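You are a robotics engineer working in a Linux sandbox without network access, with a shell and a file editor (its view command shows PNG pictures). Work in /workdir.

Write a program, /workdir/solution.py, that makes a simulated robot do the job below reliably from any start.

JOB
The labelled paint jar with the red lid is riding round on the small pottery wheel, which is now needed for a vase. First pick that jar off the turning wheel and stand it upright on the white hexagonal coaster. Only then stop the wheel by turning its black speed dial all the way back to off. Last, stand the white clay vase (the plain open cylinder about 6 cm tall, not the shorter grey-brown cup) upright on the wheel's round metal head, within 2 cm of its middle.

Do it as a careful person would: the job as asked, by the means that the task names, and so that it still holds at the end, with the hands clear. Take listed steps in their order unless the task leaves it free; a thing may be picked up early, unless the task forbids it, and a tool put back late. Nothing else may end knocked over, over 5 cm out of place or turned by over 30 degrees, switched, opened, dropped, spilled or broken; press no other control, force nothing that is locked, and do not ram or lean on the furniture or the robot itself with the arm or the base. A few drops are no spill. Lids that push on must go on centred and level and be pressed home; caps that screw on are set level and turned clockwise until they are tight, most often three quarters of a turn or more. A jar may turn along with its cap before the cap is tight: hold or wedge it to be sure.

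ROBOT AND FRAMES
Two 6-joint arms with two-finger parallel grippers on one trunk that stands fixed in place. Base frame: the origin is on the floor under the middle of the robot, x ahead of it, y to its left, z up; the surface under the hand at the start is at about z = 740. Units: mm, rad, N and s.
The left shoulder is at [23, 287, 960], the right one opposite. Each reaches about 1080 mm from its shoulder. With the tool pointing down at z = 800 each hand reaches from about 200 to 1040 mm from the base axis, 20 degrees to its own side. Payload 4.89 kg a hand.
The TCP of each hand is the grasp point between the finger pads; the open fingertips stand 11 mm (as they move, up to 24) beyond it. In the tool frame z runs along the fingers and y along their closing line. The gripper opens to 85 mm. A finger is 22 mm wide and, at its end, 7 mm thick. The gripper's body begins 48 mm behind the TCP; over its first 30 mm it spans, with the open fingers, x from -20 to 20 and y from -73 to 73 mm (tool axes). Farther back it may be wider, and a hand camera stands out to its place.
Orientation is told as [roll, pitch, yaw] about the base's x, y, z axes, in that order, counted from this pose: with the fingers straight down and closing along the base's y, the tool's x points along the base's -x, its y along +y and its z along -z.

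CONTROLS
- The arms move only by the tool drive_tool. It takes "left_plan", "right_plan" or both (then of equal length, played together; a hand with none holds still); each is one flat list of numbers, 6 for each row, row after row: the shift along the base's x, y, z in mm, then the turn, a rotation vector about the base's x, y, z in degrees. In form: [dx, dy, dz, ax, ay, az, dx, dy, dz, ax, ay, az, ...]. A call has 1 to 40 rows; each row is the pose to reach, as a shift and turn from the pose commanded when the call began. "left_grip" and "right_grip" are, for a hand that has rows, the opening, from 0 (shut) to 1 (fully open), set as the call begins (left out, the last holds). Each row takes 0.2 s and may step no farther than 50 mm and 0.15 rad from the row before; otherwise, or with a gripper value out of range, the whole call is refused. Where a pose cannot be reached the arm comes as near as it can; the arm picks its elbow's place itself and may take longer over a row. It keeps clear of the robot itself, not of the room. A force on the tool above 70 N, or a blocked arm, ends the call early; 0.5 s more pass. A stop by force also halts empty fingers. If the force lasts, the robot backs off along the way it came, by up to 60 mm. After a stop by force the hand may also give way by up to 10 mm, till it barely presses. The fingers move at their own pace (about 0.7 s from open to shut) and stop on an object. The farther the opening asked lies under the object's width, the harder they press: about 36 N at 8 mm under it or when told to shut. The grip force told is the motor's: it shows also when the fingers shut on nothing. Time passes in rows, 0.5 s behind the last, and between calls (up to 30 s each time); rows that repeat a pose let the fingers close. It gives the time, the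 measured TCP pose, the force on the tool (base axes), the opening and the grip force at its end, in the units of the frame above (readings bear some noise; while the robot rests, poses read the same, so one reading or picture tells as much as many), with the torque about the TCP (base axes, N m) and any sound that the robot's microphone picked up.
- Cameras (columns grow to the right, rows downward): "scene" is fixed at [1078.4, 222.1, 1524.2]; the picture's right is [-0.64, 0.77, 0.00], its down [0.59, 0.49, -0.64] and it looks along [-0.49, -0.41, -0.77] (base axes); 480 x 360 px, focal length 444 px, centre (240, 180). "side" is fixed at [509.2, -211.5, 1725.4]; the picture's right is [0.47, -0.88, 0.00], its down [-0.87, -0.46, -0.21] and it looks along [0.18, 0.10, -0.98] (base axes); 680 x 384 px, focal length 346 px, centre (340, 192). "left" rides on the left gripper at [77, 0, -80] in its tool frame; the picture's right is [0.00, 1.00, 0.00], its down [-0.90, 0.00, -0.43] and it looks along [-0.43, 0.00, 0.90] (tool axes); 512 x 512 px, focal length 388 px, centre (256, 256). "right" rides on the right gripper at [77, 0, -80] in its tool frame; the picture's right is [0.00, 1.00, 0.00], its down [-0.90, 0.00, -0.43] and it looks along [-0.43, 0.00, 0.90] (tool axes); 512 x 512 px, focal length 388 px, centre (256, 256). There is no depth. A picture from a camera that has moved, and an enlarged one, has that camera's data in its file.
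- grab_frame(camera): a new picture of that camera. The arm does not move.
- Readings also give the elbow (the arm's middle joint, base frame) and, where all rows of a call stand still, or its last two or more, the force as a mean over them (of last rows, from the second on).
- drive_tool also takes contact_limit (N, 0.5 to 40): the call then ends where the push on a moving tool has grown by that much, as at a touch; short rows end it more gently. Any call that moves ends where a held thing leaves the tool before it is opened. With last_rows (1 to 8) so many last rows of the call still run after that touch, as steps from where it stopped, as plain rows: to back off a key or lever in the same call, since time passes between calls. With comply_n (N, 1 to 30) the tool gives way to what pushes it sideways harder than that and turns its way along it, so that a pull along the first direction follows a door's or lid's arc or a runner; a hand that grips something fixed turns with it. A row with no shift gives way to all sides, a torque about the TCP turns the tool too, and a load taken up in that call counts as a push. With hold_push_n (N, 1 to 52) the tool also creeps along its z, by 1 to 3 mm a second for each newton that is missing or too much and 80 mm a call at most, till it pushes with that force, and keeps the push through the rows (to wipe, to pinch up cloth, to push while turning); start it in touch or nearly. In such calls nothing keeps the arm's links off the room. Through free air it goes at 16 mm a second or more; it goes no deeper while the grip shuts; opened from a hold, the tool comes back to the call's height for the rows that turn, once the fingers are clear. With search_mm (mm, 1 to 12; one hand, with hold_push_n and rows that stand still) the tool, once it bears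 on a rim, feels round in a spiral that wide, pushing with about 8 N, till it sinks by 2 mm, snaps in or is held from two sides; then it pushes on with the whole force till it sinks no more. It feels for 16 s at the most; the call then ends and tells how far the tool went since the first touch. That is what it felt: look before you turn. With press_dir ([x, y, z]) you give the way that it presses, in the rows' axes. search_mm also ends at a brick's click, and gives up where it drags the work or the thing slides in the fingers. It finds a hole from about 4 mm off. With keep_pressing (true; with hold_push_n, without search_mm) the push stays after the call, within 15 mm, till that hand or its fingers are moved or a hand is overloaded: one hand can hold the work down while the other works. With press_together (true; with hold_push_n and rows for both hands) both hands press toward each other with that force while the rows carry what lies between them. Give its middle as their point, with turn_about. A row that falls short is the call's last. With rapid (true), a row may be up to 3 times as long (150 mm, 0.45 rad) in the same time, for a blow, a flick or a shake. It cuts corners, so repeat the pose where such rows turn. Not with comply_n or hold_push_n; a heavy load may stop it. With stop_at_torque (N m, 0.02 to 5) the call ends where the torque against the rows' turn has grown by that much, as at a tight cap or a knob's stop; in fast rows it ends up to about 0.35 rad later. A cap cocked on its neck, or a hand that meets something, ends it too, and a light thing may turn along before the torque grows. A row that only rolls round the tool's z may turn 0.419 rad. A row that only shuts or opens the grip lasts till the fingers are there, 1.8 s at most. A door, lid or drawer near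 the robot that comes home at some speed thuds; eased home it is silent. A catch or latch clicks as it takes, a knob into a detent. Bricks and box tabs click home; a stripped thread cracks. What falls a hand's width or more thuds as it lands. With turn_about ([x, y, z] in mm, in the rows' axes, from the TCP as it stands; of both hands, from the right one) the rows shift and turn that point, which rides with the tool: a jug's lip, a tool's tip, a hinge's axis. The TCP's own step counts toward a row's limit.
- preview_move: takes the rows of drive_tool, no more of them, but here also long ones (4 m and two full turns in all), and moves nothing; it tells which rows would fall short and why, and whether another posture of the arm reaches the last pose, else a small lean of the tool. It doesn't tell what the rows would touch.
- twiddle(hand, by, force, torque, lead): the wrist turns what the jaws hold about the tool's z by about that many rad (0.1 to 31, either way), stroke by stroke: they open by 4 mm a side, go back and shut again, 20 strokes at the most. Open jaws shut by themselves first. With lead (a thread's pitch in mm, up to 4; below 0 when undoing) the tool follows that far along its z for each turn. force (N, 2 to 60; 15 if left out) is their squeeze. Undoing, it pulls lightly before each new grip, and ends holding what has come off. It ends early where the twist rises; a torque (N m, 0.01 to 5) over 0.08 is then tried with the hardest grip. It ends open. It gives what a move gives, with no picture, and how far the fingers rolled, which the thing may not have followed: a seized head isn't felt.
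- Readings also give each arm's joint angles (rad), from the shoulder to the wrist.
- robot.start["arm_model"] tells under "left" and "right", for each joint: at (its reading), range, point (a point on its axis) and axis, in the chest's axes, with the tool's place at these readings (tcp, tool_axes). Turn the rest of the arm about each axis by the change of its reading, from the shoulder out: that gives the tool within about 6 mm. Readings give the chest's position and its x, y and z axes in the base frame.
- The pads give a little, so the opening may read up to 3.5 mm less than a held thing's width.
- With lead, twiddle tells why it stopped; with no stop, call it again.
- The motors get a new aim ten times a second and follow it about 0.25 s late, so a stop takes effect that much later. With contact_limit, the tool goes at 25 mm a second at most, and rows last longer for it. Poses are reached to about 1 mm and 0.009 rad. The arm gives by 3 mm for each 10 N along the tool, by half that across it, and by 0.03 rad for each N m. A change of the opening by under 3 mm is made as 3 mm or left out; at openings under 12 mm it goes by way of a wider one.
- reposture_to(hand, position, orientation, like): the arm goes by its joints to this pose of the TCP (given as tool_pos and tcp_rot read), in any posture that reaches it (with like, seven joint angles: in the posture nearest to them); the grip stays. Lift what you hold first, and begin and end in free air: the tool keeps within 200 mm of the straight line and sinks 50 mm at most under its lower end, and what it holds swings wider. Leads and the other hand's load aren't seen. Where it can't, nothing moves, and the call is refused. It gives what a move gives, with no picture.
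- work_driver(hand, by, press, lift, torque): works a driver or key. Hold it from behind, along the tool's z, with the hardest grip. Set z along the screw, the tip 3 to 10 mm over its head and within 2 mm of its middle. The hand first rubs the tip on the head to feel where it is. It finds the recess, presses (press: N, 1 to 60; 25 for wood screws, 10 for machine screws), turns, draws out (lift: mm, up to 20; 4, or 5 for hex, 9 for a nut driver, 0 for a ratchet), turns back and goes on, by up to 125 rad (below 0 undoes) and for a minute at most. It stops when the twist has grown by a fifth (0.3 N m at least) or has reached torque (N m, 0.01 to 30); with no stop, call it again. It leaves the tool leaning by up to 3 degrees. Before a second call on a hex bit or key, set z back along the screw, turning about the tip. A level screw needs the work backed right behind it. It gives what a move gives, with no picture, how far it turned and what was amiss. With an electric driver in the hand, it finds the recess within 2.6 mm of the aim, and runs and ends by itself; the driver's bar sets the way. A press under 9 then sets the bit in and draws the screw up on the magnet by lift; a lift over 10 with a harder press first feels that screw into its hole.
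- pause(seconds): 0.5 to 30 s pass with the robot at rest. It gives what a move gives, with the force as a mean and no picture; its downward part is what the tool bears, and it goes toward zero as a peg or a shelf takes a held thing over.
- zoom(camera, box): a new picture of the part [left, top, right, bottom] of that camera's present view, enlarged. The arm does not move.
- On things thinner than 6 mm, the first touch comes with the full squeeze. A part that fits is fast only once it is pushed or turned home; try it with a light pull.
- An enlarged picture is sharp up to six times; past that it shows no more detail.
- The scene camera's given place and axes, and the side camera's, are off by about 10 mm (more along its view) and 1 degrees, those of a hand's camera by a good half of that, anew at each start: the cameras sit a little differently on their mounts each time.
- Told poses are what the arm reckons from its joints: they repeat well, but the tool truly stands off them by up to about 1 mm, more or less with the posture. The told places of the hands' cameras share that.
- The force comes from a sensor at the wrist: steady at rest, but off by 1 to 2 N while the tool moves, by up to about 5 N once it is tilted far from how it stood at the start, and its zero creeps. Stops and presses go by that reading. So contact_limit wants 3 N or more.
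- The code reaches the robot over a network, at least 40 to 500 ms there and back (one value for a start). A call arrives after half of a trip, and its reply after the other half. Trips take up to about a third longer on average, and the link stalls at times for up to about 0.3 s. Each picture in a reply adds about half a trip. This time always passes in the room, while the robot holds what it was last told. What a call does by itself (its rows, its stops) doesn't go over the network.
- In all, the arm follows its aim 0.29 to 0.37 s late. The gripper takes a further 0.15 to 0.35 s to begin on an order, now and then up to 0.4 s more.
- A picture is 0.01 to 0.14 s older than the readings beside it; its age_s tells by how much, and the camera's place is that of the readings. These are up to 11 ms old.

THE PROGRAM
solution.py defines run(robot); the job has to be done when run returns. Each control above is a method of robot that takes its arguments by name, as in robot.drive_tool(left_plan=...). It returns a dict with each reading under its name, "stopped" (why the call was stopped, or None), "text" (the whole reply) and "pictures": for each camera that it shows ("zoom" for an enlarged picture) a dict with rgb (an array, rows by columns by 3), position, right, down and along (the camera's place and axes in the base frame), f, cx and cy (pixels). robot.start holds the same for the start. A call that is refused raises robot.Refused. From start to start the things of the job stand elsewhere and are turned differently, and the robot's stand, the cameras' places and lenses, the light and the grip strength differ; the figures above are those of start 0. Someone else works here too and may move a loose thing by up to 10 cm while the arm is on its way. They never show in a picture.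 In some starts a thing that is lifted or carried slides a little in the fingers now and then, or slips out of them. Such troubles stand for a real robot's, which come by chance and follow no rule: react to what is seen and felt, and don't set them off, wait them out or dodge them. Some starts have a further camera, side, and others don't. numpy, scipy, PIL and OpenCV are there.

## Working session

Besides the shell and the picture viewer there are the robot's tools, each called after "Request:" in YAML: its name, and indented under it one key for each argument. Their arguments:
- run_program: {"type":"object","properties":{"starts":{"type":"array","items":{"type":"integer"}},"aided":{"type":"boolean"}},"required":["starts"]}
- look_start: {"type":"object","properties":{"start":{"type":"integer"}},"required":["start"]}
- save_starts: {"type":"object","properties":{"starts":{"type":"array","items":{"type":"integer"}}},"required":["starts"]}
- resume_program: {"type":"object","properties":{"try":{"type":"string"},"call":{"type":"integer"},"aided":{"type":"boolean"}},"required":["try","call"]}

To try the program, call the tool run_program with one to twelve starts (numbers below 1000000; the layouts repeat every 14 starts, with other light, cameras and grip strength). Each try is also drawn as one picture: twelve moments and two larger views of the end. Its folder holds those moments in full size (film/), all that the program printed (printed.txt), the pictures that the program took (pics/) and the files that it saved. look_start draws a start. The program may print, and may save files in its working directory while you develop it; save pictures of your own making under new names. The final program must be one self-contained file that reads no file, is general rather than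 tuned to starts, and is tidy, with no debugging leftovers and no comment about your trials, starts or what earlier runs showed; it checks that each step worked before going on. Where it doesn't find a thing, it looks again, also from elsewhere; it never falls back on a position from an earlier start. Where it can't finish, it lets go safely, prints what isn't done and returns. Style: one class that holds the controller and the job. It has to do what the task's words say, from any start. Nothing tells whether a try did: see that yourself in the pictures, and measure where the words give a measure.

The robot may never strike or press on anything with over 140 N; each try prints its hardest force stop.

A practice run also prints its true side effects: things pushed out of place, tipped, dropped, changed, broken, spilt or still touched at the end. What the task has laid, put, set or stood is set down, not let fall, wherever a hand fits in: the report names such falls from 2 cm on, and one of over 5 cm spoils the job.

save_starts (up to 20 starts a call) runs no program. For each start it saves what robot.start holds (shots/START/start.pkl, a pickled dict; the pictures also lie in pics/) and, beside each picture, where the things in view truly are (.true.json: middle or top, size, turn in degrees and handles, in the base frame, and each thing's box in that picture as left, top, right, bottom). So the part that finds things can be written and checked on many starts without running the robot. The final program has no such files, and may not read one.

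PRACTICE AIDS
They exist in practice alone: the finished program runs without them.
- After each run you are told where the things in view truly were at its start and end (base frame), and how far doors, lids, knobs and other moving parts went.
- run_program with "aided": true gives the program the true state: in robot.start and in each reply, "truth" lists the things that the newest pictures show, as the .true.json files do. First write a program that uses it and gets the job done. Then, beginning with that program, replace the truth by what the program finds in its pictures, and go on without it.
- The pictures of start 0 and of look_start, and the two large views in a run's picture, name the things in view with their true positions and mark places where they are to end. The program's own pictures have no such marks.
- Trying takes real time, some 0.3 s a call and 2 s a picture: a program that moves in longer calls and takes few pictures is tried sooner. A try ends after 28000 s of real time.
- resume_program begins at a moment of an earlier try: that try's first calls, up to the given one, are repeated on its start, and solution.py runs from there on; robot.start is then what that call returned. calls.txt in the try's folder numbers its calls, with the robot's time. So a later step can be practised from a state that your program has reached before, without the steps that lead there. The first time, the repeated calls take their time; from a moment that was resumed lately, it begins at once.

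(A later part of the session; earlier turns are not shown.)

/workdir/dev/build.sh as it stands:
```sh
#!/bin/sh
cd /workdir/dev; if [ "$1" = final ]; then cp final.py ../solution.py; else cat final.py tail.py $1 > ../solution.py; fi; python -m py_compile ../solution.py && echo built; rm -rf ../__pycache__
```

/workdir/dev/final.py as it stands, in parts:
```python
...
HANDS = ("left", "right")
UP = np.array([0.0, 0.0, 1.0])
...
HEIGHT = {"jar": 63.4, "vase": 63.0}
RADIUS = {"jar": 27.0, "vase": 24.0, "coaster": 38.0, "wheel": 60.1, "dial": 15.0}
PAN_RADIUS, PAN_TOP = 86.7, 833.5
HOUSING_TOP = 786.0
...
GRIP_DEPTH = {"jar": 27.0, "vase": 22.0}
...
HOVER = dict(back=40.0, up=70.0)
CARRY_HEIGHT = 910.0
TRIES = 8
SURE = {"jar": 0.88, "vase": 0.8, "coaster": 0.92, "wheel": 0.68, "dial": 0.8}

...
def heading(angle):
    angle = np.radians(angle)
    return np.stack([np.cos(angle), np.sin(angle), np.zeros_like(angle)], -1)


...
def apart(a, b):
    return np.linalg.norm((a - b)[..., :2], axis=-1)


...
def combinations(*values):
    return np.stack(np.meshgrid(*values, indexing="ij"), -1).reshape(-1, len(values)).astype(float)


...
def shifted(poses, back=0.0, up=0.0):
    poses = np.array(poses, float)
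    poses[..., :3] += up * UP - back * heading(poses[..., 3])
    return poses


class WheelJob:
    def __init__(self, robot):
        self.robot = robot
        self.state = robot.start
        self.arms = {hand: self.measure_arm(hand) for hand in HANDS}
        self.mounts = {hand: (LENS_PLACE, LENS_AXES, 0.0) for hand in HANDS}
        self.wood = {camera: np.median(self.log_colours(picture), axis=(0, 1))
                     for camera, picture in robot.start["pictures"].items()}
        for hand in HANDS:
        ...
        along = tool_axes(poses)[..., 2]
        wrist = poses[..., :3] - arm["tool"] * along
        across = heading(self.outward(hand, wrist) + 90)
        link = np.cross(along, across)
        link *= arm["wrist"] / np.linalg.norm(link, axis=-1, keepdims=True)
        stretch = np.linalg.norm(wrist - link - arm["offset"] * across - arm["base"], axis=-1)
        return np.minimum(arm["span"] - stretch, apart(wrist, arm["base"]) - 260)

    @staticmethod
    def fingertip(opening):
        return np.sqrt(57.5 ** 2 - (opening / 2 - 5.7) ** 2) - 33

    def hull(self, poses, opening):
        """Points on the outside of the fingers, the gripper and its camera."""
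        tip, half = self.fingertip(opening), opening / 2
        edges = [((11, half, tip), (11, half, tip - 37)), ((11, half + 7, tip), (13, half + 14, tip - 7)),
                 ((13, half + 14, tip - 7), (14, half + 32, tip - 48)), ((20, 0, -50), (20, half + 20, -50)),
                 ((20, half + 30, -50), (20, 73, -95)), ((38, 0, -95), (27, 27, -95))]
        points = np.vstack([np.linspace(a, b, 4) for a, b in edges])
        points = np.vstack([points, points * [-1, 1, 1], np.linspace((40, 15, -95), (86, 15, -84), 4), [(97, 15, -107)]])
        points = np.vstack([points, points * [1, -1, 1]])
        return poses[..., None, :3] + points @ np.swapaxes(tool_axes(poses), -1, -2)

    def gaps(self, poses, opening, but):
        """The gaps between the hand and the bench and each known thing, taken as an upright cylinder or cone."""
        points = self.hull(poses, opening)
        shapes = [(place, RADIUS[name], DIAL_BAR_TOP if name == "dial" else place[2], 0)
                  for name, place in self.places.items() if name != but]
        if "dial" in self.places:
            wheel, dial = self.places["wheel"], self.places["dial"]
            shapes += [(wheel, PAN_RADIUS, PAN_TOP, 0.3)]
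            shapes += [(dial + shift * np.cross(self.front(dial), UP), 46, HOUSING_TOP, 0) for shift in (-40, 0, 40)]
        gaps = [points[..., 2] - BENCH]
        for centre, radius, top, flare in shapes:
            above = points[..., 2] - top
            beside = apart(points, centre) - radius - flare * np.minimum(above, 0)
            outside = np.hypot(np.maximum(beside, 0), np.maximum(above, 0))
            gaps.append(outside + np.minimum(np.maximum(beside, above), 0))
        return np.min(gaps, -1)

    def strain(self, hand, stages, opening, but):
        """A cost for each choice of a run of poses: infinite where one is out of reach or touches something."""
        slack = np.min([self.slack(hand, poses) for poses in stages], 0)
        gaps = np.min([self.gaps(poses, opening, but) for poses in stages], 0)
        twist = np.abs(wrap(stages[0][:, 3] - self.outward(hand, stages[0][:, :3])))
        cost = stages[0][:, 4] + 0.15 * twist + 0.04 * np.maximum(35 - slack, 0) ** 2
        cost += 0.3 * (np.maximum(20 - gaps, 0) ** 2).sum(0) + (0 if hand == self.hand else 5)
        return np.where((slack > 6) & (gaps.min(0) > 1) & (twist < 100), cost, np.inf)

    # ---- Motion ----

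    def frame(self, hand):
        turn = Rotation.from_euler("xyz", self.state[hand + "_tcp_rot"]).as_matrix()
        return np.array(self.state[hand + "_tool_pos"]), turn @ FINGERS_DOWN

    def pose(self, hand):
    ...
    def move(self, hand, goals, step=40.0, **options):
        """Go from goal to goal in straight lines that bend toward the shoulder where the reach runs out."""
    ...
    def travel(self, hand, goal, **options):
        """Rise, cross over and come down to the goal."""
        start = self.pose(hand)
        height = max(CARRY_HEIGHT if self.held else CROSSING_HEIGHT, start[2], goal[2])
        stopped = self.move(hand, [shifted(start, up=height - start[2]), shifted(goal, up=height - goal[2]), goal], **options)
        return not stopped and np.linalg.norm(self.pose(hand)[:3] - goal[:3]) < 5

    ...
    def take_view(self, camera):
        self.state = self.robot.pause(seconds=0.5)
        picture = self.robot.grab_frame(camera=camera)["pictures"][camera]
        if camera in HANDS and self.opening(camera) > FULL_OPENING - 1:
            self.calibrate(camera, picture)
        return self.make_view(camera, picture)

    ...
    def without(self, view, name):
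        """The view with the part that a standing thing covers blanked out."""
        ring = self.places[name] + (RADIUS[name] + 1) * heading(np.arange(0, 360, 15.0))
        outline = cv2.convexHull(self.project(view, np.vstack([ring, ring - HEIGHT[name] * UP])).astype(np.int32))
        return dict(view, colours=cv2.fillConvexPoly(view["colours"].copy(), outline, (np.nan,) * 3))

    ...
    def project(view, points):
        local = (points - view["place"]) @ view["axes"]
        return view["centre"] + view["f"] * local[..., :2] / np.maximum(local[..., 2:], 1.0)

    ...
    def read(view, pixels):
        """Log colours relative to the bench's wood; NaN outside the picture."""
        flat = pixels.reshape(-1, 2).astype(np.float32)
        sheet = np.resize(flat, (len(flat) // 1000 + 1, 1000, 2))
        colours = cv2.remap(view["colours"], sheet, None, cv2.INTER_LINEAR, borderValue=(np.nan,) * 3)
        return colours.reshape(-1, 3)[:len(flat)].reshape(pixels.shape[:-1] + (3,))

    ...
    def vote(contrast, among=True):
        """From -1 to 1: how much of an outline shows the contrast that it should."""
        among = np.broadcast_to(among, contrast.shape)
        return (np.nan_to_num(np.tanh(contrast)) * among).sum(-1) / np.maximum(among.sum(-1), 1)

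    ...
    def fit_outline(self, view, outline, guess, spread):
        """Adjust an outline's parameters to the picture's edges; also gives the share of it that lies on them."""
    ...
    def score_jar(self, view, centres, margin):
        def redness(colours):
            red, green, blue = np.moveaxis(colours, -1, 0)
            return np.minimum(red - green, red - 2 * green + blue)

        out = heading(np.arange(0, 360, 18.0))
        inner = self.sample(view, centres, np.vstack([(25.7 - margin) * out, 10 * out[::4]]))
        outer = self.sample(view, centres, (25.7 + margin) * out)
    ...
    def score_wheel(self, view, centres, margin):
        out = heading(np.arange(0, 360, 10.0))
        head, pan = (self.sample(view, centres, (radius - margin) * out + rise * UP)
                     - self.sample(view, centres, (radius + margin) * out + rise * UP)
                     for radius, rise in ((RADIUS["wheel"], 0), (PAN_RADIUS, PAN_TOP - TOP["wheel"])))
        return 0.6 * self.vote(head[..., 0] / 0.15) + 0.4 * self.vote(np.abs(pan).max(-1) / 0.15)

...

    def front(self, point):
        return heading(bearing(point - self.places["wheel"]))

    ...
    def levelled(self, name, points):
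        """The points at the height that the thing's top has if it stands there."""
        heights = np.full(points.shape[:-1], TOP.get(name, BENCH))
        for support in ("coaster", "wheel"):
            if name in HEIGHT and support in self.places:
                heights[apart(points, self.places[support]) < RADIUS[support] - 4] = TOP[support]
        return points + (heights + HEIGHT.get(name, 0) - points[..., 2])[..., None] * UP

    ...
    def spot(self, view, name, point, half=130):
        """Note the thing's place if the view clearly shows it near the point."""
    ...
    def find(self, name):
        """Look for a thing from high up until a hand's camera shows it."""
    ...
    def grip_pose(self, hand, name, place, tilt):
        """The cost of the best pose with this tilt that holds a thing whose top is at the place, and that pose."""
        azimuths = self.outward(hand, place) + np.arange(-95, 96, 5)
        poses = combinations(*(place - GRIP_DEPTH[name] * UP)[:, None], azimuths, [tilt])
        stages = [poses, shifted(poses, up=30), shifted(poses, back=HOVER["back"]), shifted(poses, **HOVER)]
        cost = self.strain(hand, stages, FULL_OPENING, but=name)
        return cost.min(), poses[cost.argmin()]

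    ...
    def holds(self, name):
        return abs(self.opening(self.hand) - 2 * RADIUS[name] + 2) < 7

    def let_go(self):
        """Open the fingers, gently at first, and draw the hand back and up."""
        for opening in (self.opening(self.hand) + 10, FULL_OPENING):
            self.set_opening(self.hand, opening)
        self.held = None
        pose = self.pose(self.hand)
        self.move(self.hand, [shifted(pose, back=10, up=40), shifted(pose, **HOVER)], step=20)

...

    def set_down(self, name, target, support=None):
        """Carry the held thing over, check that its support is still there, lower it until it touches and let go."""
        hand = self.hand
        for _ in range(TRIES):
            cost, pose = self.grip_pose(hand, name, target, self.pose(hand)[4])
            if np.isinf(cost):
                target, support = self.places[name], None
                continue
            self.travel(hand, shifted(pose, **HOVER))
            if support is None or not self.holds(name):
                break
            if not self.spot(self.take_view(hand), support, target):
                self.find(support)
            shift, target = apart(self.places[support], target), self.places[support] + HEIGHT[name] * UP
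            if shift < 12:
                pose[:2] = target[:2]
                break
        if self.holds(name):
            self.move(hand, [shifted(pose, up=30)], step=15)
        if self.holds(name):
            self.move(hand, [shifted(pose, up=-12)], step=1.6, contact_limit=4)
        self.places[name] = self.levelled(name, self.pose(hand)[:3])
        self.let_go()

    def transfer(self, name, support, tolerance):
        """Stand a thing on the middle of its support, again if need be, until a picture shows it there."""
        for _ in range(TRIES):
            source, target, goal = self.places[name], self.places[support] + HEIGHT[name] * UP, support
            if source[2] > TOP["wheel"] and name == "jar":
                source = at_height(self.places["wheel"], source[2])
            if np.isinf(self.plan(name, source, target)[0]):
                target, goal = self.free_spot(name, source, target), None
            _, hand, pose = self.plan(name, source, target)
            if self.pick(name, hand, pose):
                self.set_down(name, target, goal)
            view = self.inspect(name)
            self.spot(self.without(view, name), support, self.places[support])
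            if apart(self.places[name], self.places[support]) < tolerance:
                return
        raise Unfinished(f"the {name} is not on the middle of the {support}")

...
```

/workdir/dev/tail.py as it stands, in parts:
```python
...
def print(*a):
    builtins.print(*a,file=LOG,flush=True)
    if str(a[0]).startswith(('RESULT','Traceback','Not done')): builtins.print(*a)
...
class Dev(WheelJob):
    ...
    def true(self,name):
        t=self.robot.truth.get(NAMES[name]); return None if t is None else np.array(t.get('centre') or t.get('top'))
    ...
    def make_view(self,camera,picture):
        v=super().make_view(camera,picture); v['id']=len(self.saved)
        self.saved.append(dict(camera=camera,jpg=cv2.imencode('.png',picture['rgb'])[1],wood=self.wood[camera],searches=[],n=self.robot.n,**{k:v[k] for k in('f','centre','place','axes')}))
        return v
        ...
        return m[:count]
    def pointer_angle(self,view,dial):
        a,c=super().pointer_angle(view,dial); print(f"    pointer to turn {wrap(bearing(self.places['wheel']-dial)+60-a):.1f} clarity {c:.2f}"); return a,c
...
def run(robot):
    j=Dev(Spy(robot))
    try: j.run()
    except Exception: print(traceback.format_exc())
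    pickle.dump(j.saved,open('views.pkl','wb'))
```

```bash
cd /workdir/dev; cp final.py final_v1.py; python - <<'E'
s=open('final.py').read()
def rep(a,b):
    global s
    assert s.count(a)==1,(s.count(a),a)
    s=s.replace(a,b)
rep('''PAN_RADIUS, PAN_TOP''','''PROFILE = {"jar": ([0, 13.4, 24, 55, 59.5], [25.5, 25.7, 27, 27, 25.2]),  # depths under the top, radii there
           "vase": ([0, 4, 55, 62.5], [22.5, 23.3, 22.5, 21.3])}
PAN_RADIUS, PAN_TOP''')
rep('''CARRY_HEIGHT = 910.0''','''CARRY_HEIGHT = 920.0''')
rep('''class WheelJob:''','''def redness(colours):
    red, green, blue = np.moveaxis(colours, -1, 0)
    return np.minimum(red - green, red - 2 * green + blue)


class WheelJob:''')
rep('''        def redness(colours):
            red, green, blue = np.moveaxis(colours, -1, 0)
            return np.minimum(red - green, red - 2 * green + blue)

''','')
rep('''    def front(self, point):''','''    @staticmethod
    def surface(view, name, tops, axis, angles, depths, swell=0.0):
        """Points on the side of the jar or the vase; angles count round its axis from where it faces the camera."""
        toward = np.cross(np.cross(axis, view["place"] - tops), axis)
        toward /= np.linalg.norm(toward, axis=1, keepdims=True)
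        out = heading(angles)[..., :2] @ np.stack([toward, np.cross(axis, toward)], 1)
        return tops[:, None] + (np.interp(depths, *PROFILE[name]) + swell)[:, None] * out - depths[:, None] * axis

    def silhouette(self, view, name, tops, axis, swell):
        """Pixels along the top, the foot and the flanks of the jar or the vase."""
        length, sight = PROFILE[name][0][-1], view["place"] - tops
        above, beside = (sight @ axis)[:, None], np.linalg.norm(np.cross(sight, axis), axis=1, keepdims=True)
        arc, ones, depths = np.linspace(-60, 60, 9), np.ones(9), np.array([3, 6, 9, 12, 27, 34, 41, 48, 54])
        flank = np.degrees(np.arccos(np.minimum(RADIUS[name] / beside, 1))) * ones
        angles = np.hstack([arc + 180 * (above > 0), arc + 180 * (above < -length), flank, -flank])
        depths = np.r_[-swell * ones, (length + swell) * ones, depths, depths]
        return self.project(view, self.surface(view, name, tops, axis, angles, depths, swell))

    def score_side(self, view, name, tops, axis, margin):
        """The jar or the vase seen from its side, with its axis pointing any way."""
        deep, inner, outer = (self.read(view, self.silhouette(view, name, tops, axis, swell))
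                              for swell in (-margin - 2.5, -margin, margin))
        edge = np.abs(inner - outer).max(-1)
        if name == "vase":
            return self.vote((edge - np.abs(inner - deep).max(-1)) / 0.2)
        rings = (self.surface(view, name, tops, axis, np.linspace(-50, 50, 7), np.full(7, depth))
                 for depth in (1 + margin, 12.4 - margin, 18 + margin))
        upper, lower, neck = (redness(self.read(view, self.project(view, ring))) for ring in rings)
        lid = 0.6 * self.vote(np.minimum(upper, lower) / 0.2) + 0.4 * self.vote((lower - neck) / 0.2)
        return (lid + self.vote(edge / 0.2 - 0.3)) / 2

    def fit_side(self, view, name, top, axis, spread):
        """Refine the place of a thing that is seen from its side."""
        def outline(place):
            pixels, beyond = (self.silhouette(view, name, place[None], axis, swell)[0] for swell in (0, 0.1))
            return pixels, (beyond - pixels) / np.linalg.norm(beyond - pixels, axis=1, keepdims=True)

        return self.fit_outline(view, outline, top, spread)[0]

    def front(self, point):''')
rep('''    def set_down(self, name, target, support=None):''','''    def seat(self, view):
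        """Measure where the held thing's top is; gives how far that lies ahead of the TCP and above it."""
        name, pose = self.held, self.pose(self.hand)
        axes = np.array([heading(pose[3]), UP])
        tops = pose[:3] + combinations(np.arange(-30, 31, 1.5), GRIP_DEPTH[name] + np.arange(-42, 9, 1.0)) @ axes
        scores = self.score_side(view, name, tops, UP, 1.5)
        self.places[name] = pose[:3] + GRIP_DEPTH[name] * UP
        if scores.max() > SURE["held"]:
            self.places[name] = self.fit_side(view, name, tops[scores > scores.max() - 0.01].mean(0), UP, 5.0)
        return axes @ (self.places[name] - pose[:3])

    def set_down(self, name, target, support=None):''')
rep('''"dial": 0.8}''','''"dial": 0.8, "held": 0.6}''')
a=s.index('        hand = self.hand\n        for _ in range(TRIES):\n            cost, pose = self.grip_pose'); b=s.index('    def transfer(')
s=s[:a]+'''        hand, source = self.hand, self.places[name]
        for _ in range(TRIES):
            cost, pose = self.grip_pose(hand, name, target, self.pose(hand)[4])
            if np.isinf(cost):
                target, support = source, None
                continue
            self.travel(hand, shifted(pose, back=np.clip(2 * pose[4] - 60, 0, HOVER["back"]), up=HOVER["up"]))
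            if not self.holds(name):
                break
            view = self.take_view(hand)
            ahead, above = self.seat(view)
            if support and not self.spot(self.without(view, name), support, target):
                self.find(support)
            if not support or apart(self.places[support], target) < 6:
                pose = shifted(pose, back=ahead, up=GRIP_DEPTH[name] - above)
                if not self.move(hand, [shifted(pose, up=40), shifted(pose, up=12)], step=5, contact_limit=6):
                    self.move(hand, [shifted(pose, up=-15)], step=1.6, contact_limit=4)
                break
            target = self.places[support] + HEIGHT[name] * UP
        self.places[name] = self.levelled(name, self.pose(hand)[:3])
        self.let_go()

'''+s[b:]
rep('''        return 0.6 * self.vote(head[..., 0] / 0.15) + 0.4 * self.vote(np.abs(pan).max(-1) / 0.15)''','''        return 0.6 * self.vote(head[..., 0] / 0.15) + 0.4 * self.vote(np.abs(pan).max(-1) / 0.15)''')
open('final.py','w').write(s)
t=open('tail.py').read()
t=t.replace("n=self.robot.n,**","n=self.robot.n,held=getattr(self,'held',None),pose=self.pose(camera) if camera in HANDS else None,truth=dict(self.robot.truth),**")
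t=t.replace("    def pointer_angle(self,view,dial):","""    def seat(self,view):
        r=super().seat(view); t=self.true(self.held); p=self.pose(self.hand)
        print('    seat',r,'err',None if t is None else np.array([heading(p[3]),UP])@(self.places[self.held]-t-[0,0,33.4 if self.held=='jar' else 31.5])); return r
    def pointer_angle(self,view,dial):""")
open('tail.py','w').write(t)
E
grep -n "def score_wheel" -A8 final.py
```

```text
385:    def score_wheel(self, view, centres, margin):
386-        out = heading(np.arange(0, 360, 10.0))
387-        head, pan = (self.sample(view, centres, (radius - margin) * out + rise * UP)
388-                     - self.sample(view, centres, (radius + margin) * out + rise * UP)
389-                     for radius, rise in ((RADIUS["wheel"], 0), (PAN_RADIUS, PAN_TOP - TOP["wheel"])))
390-        return 0.6 * self.vote(head[..., 0] / 0.15) + 0.4 * self.vote(np.abs(pan).max(-1) / 0.15)
391-
392-    def score_dial(self, view, centres, margin):
393-        out = heading(np.arange(0, 360, 10.0))Traceback (most recent call last):
  File "<stdin>", line 6, in <module>
  File "<stdin>", line 4, in rep
AssertionError: (3, 'PAN_RADIUS, PAN_TOP')
```

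```bash
cd /workdir/dev; cat > patch.py <<'E'
s=open('/workdir/dev/final.py').read()
def rep(a,b):
    global s
    assert s.count(a)==1,(s.count(a),a)
    s=s.replace(a,b)
def between(a,b,new):
    global s
    assert s.count(a)==1,(s.count(a),a)
    i=s.index(a); j=s.index(b,i+1); s=s[:i]+new+s[j:]
def done(): open('/workdir/dev/final.py','w').write(s)
E
python - <<'E'
from patch import *
rep('''PAN_RADIUS, PAN_TOP = ''','''PROFILE = {"jar": ([0, 13.4, 24, 55, 59.5], [25.5, 25.7, 27, 27, 25.2]),  # depths under the top, radii there
           "vase": ([0, 4, 55, 62.5], [22.5, 23.3, 22.5, 21.3])}
PAN_RADIUS, PAN_TOP = ''')
rep('''CARRY_HEIGHT = 910.0''','''CARRY_HEIGHT = 920.0''')
rep('''        def redness(colours):
            red, green, blue = np.moveaxis(colours, -1, 0)
            return np.minimum(red - green, red - 2 * green + blue)

''','')
rep('''class WheelJob:''','''def redness(colours):
    red, green, blue = np.moveaxis(colours, -1, 0)
    return np.minimum(red - green, red - 2 * green + blue)


class WheelJob:''')
rep('''    def front(self, point):''','''    @staticmethod
    def surface(view, name, tops, axis, angles, depths, swell=0.0):
        """Points on the side of the jar or the vase; angles count round its axis from where it faces the camera."""
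        toward = np.cross(np.cross(axis, view["place"] - tops), axis)
        toward /= np.linalg.norm(toward, axis=1, keepdims=True)
        out = heading(angles)[..., :2] @ np.stack([toward, np.cross(axis, toward)], 1)
        return tops[:, None] + (np.interp(depths, *PROFILE[name]) + swell)[:, None] * out - depths[:, None] * axis

    def silhouette(self, view, name, tops, axis, swell):
        """Pixels along the top, the foot and the flanks of the jar or the vase."""
        length, sight = PROFILE[name][0][-1], view["place"] - tops
        above, beside = (sight @ axis)[:, None], np.linalg.norm(np.cross(sight, axis), axis=1, keepdims=True)
        arc, ones, depths = np.linspace(-60, 60, 9), np.ones(9), np.array([3, 6, 9, 12, 27, 34, 41, 48, 54])
        flank = np.degrees(np.arccos(np.minimum(RADIUS[name] / beside, 1))) * ones
        angles = np.hstack([arc + 180 * (above > 0), arc + 180 * (above < -length), flank, -flank])
        depths = np.r_[-swell * ones, (length + swell) * ones, depths, depths]
        return self.project(view, self.surface(view, name, tops, axis, angles, depths, swell))

    def score_side(self, view, name, tops, axis, margin):
        """The jar or the vase seen from its side, with its axis pointing any way."""
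        deep, inner, outer = (self.read(view, self.silhouette(view, name, tops, axis, swell))
                              for swell in (-margin - 2.5, -margin, margin))
        edge = np.abs(inner - outer).max(-1)
        if name == "vase":
            return self.vote((edge - np.abs(inner - deep).max(-1)) / 0.2)
        rings = (self.surface(view, name, tops, axis, np.linspace(-50, 50, 7), np.full(7, depth))
                 for depth in (1 + margin, 12.4 - margin, 18 + margin))
        upper, lower, neck = (redness(self.read(view, self.project(view, ring))) for ring in rings)
        lid = 0.6 * self.vote(np.minimum(upper, lower) / 0.2) + 0.4 * self.vote((lower - neck) / 0.2)
        return (lid + self.vote(edge / 0.2 - 0.3)) / 2

    def fit_side(self, view, name, top, axis, spread):
        """Refine the place of a thing that is seen from its side."""
        def outline(place):
            pixels, beyond = (self.silhouette(view, name, place[None], axis, swell)[0] for swell in (0, 0.1))
            return pixels, (beyond - pixels) / np.linalg.norm(beyond - pixels, axis=1, keepdims=True)

        return self.fit_outline(view, outline, top, spread)[0]

    def front(self, point):''')
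rep('''"dial": 0.8}''','''"dial": 0.8, "held": 0.6}''')
between('    def set_down(','    def transfer(','''    def seat(self, view):
        """Measure where the held thing's top is; gives how far that lies ahead of the TCP and above it."""
        name, pose = self.held, self.pose(self.hand)
        axes = np.array([heading(pose[3]), UP])
        tops = pose[:3] + combinations(np.arange(-30, 31, 1.5), GRIP_DEPTH[name] + np.arange(-42, 9, 1.0)) @ axes
        scores = self.score_side(view, name, tops, UP, 1.5)
        self.places[name] = pose[:3] + GRIP_DEPTH[name] * UP
        if scores.max() > SURE["held"]:
            self.places[name] = self.fit_side(view, name, tops[scores > scores.max() - 0.01].mean(0), UP, 5.0)
        return axes @ (self.places[name] - pose[:3])

    def set_down(self, name, target, support=None):
        """Carry the held thing over, check that its support is still there, lower it until it touches and let go."""
        hand, source = self.hand, self.places[name]
        for _ in range(TRIES):
            cost, pose = self.grip_pose(hand, name, target, self.pose(hand)[4])
            if np.isinf(cost):
                target, support = source, None
                continue
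            self.travel(hand, shifted(pose, back=np.clip(2 * pose[4] - 60, 0, HOVER["back"]), up=HOVER["up"]))
            if not self.holds(name):
                break
            view = self.take_view(hand)
            ahead, above = self.seat(view)
            if support == "coaster" and not self.spot(self.without(view, name), support, target):
                self.find(support)
            if not support or apart(self.places[support], target) < 6:
                pose = shifted(pose, back=ahead, up=GRIP_DEPTH[name] - above)
                if not self.move(hand, [shifted(pose, up=40), shifted(pose, up=12)], step=5, contact_limit=6):
                    self.move(hand, [shifted(pose, up=-15)], step=1.6, contact_limit=4)
                break
            target = self.places[support] + HEIGHT[name] * UP
        self.places[name] = self.levelled(name, self.pose(hand)[:3])
        self.let_go()

''')
done()
t=open('tail.py').read()
t=t.replace("n=self.robot.n,**","n=self.robot.n,held=getattr(self,'held',None),pose=self.pose(camera) if camera in HANDS else None,truth=dict(self.robot.truth),**")
t=t.replace("    def pointer_angle(self,view,dial):","""    def seat(self,view):
        r=super().seat(view); t=self.true(self.held); p=self.pose(self.hand)
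        print('    seat',r,'err',None if t is None else np.array([heading(p[3]),UP])@(self.places[self.held]-t-[0,0,33.4 if self.held=='jar' else 31.5])); return r
    def pointer_angle(self,view,dial):""")
t=t.replace("    except Exception: print(traceback.format_exc())","    except Unfinished as e: print('Not done',e)\n    except Exception: print(traceback.format_exc())")
open('tail.py','w').write(t)
E
./build.sh
```

```text
built
```

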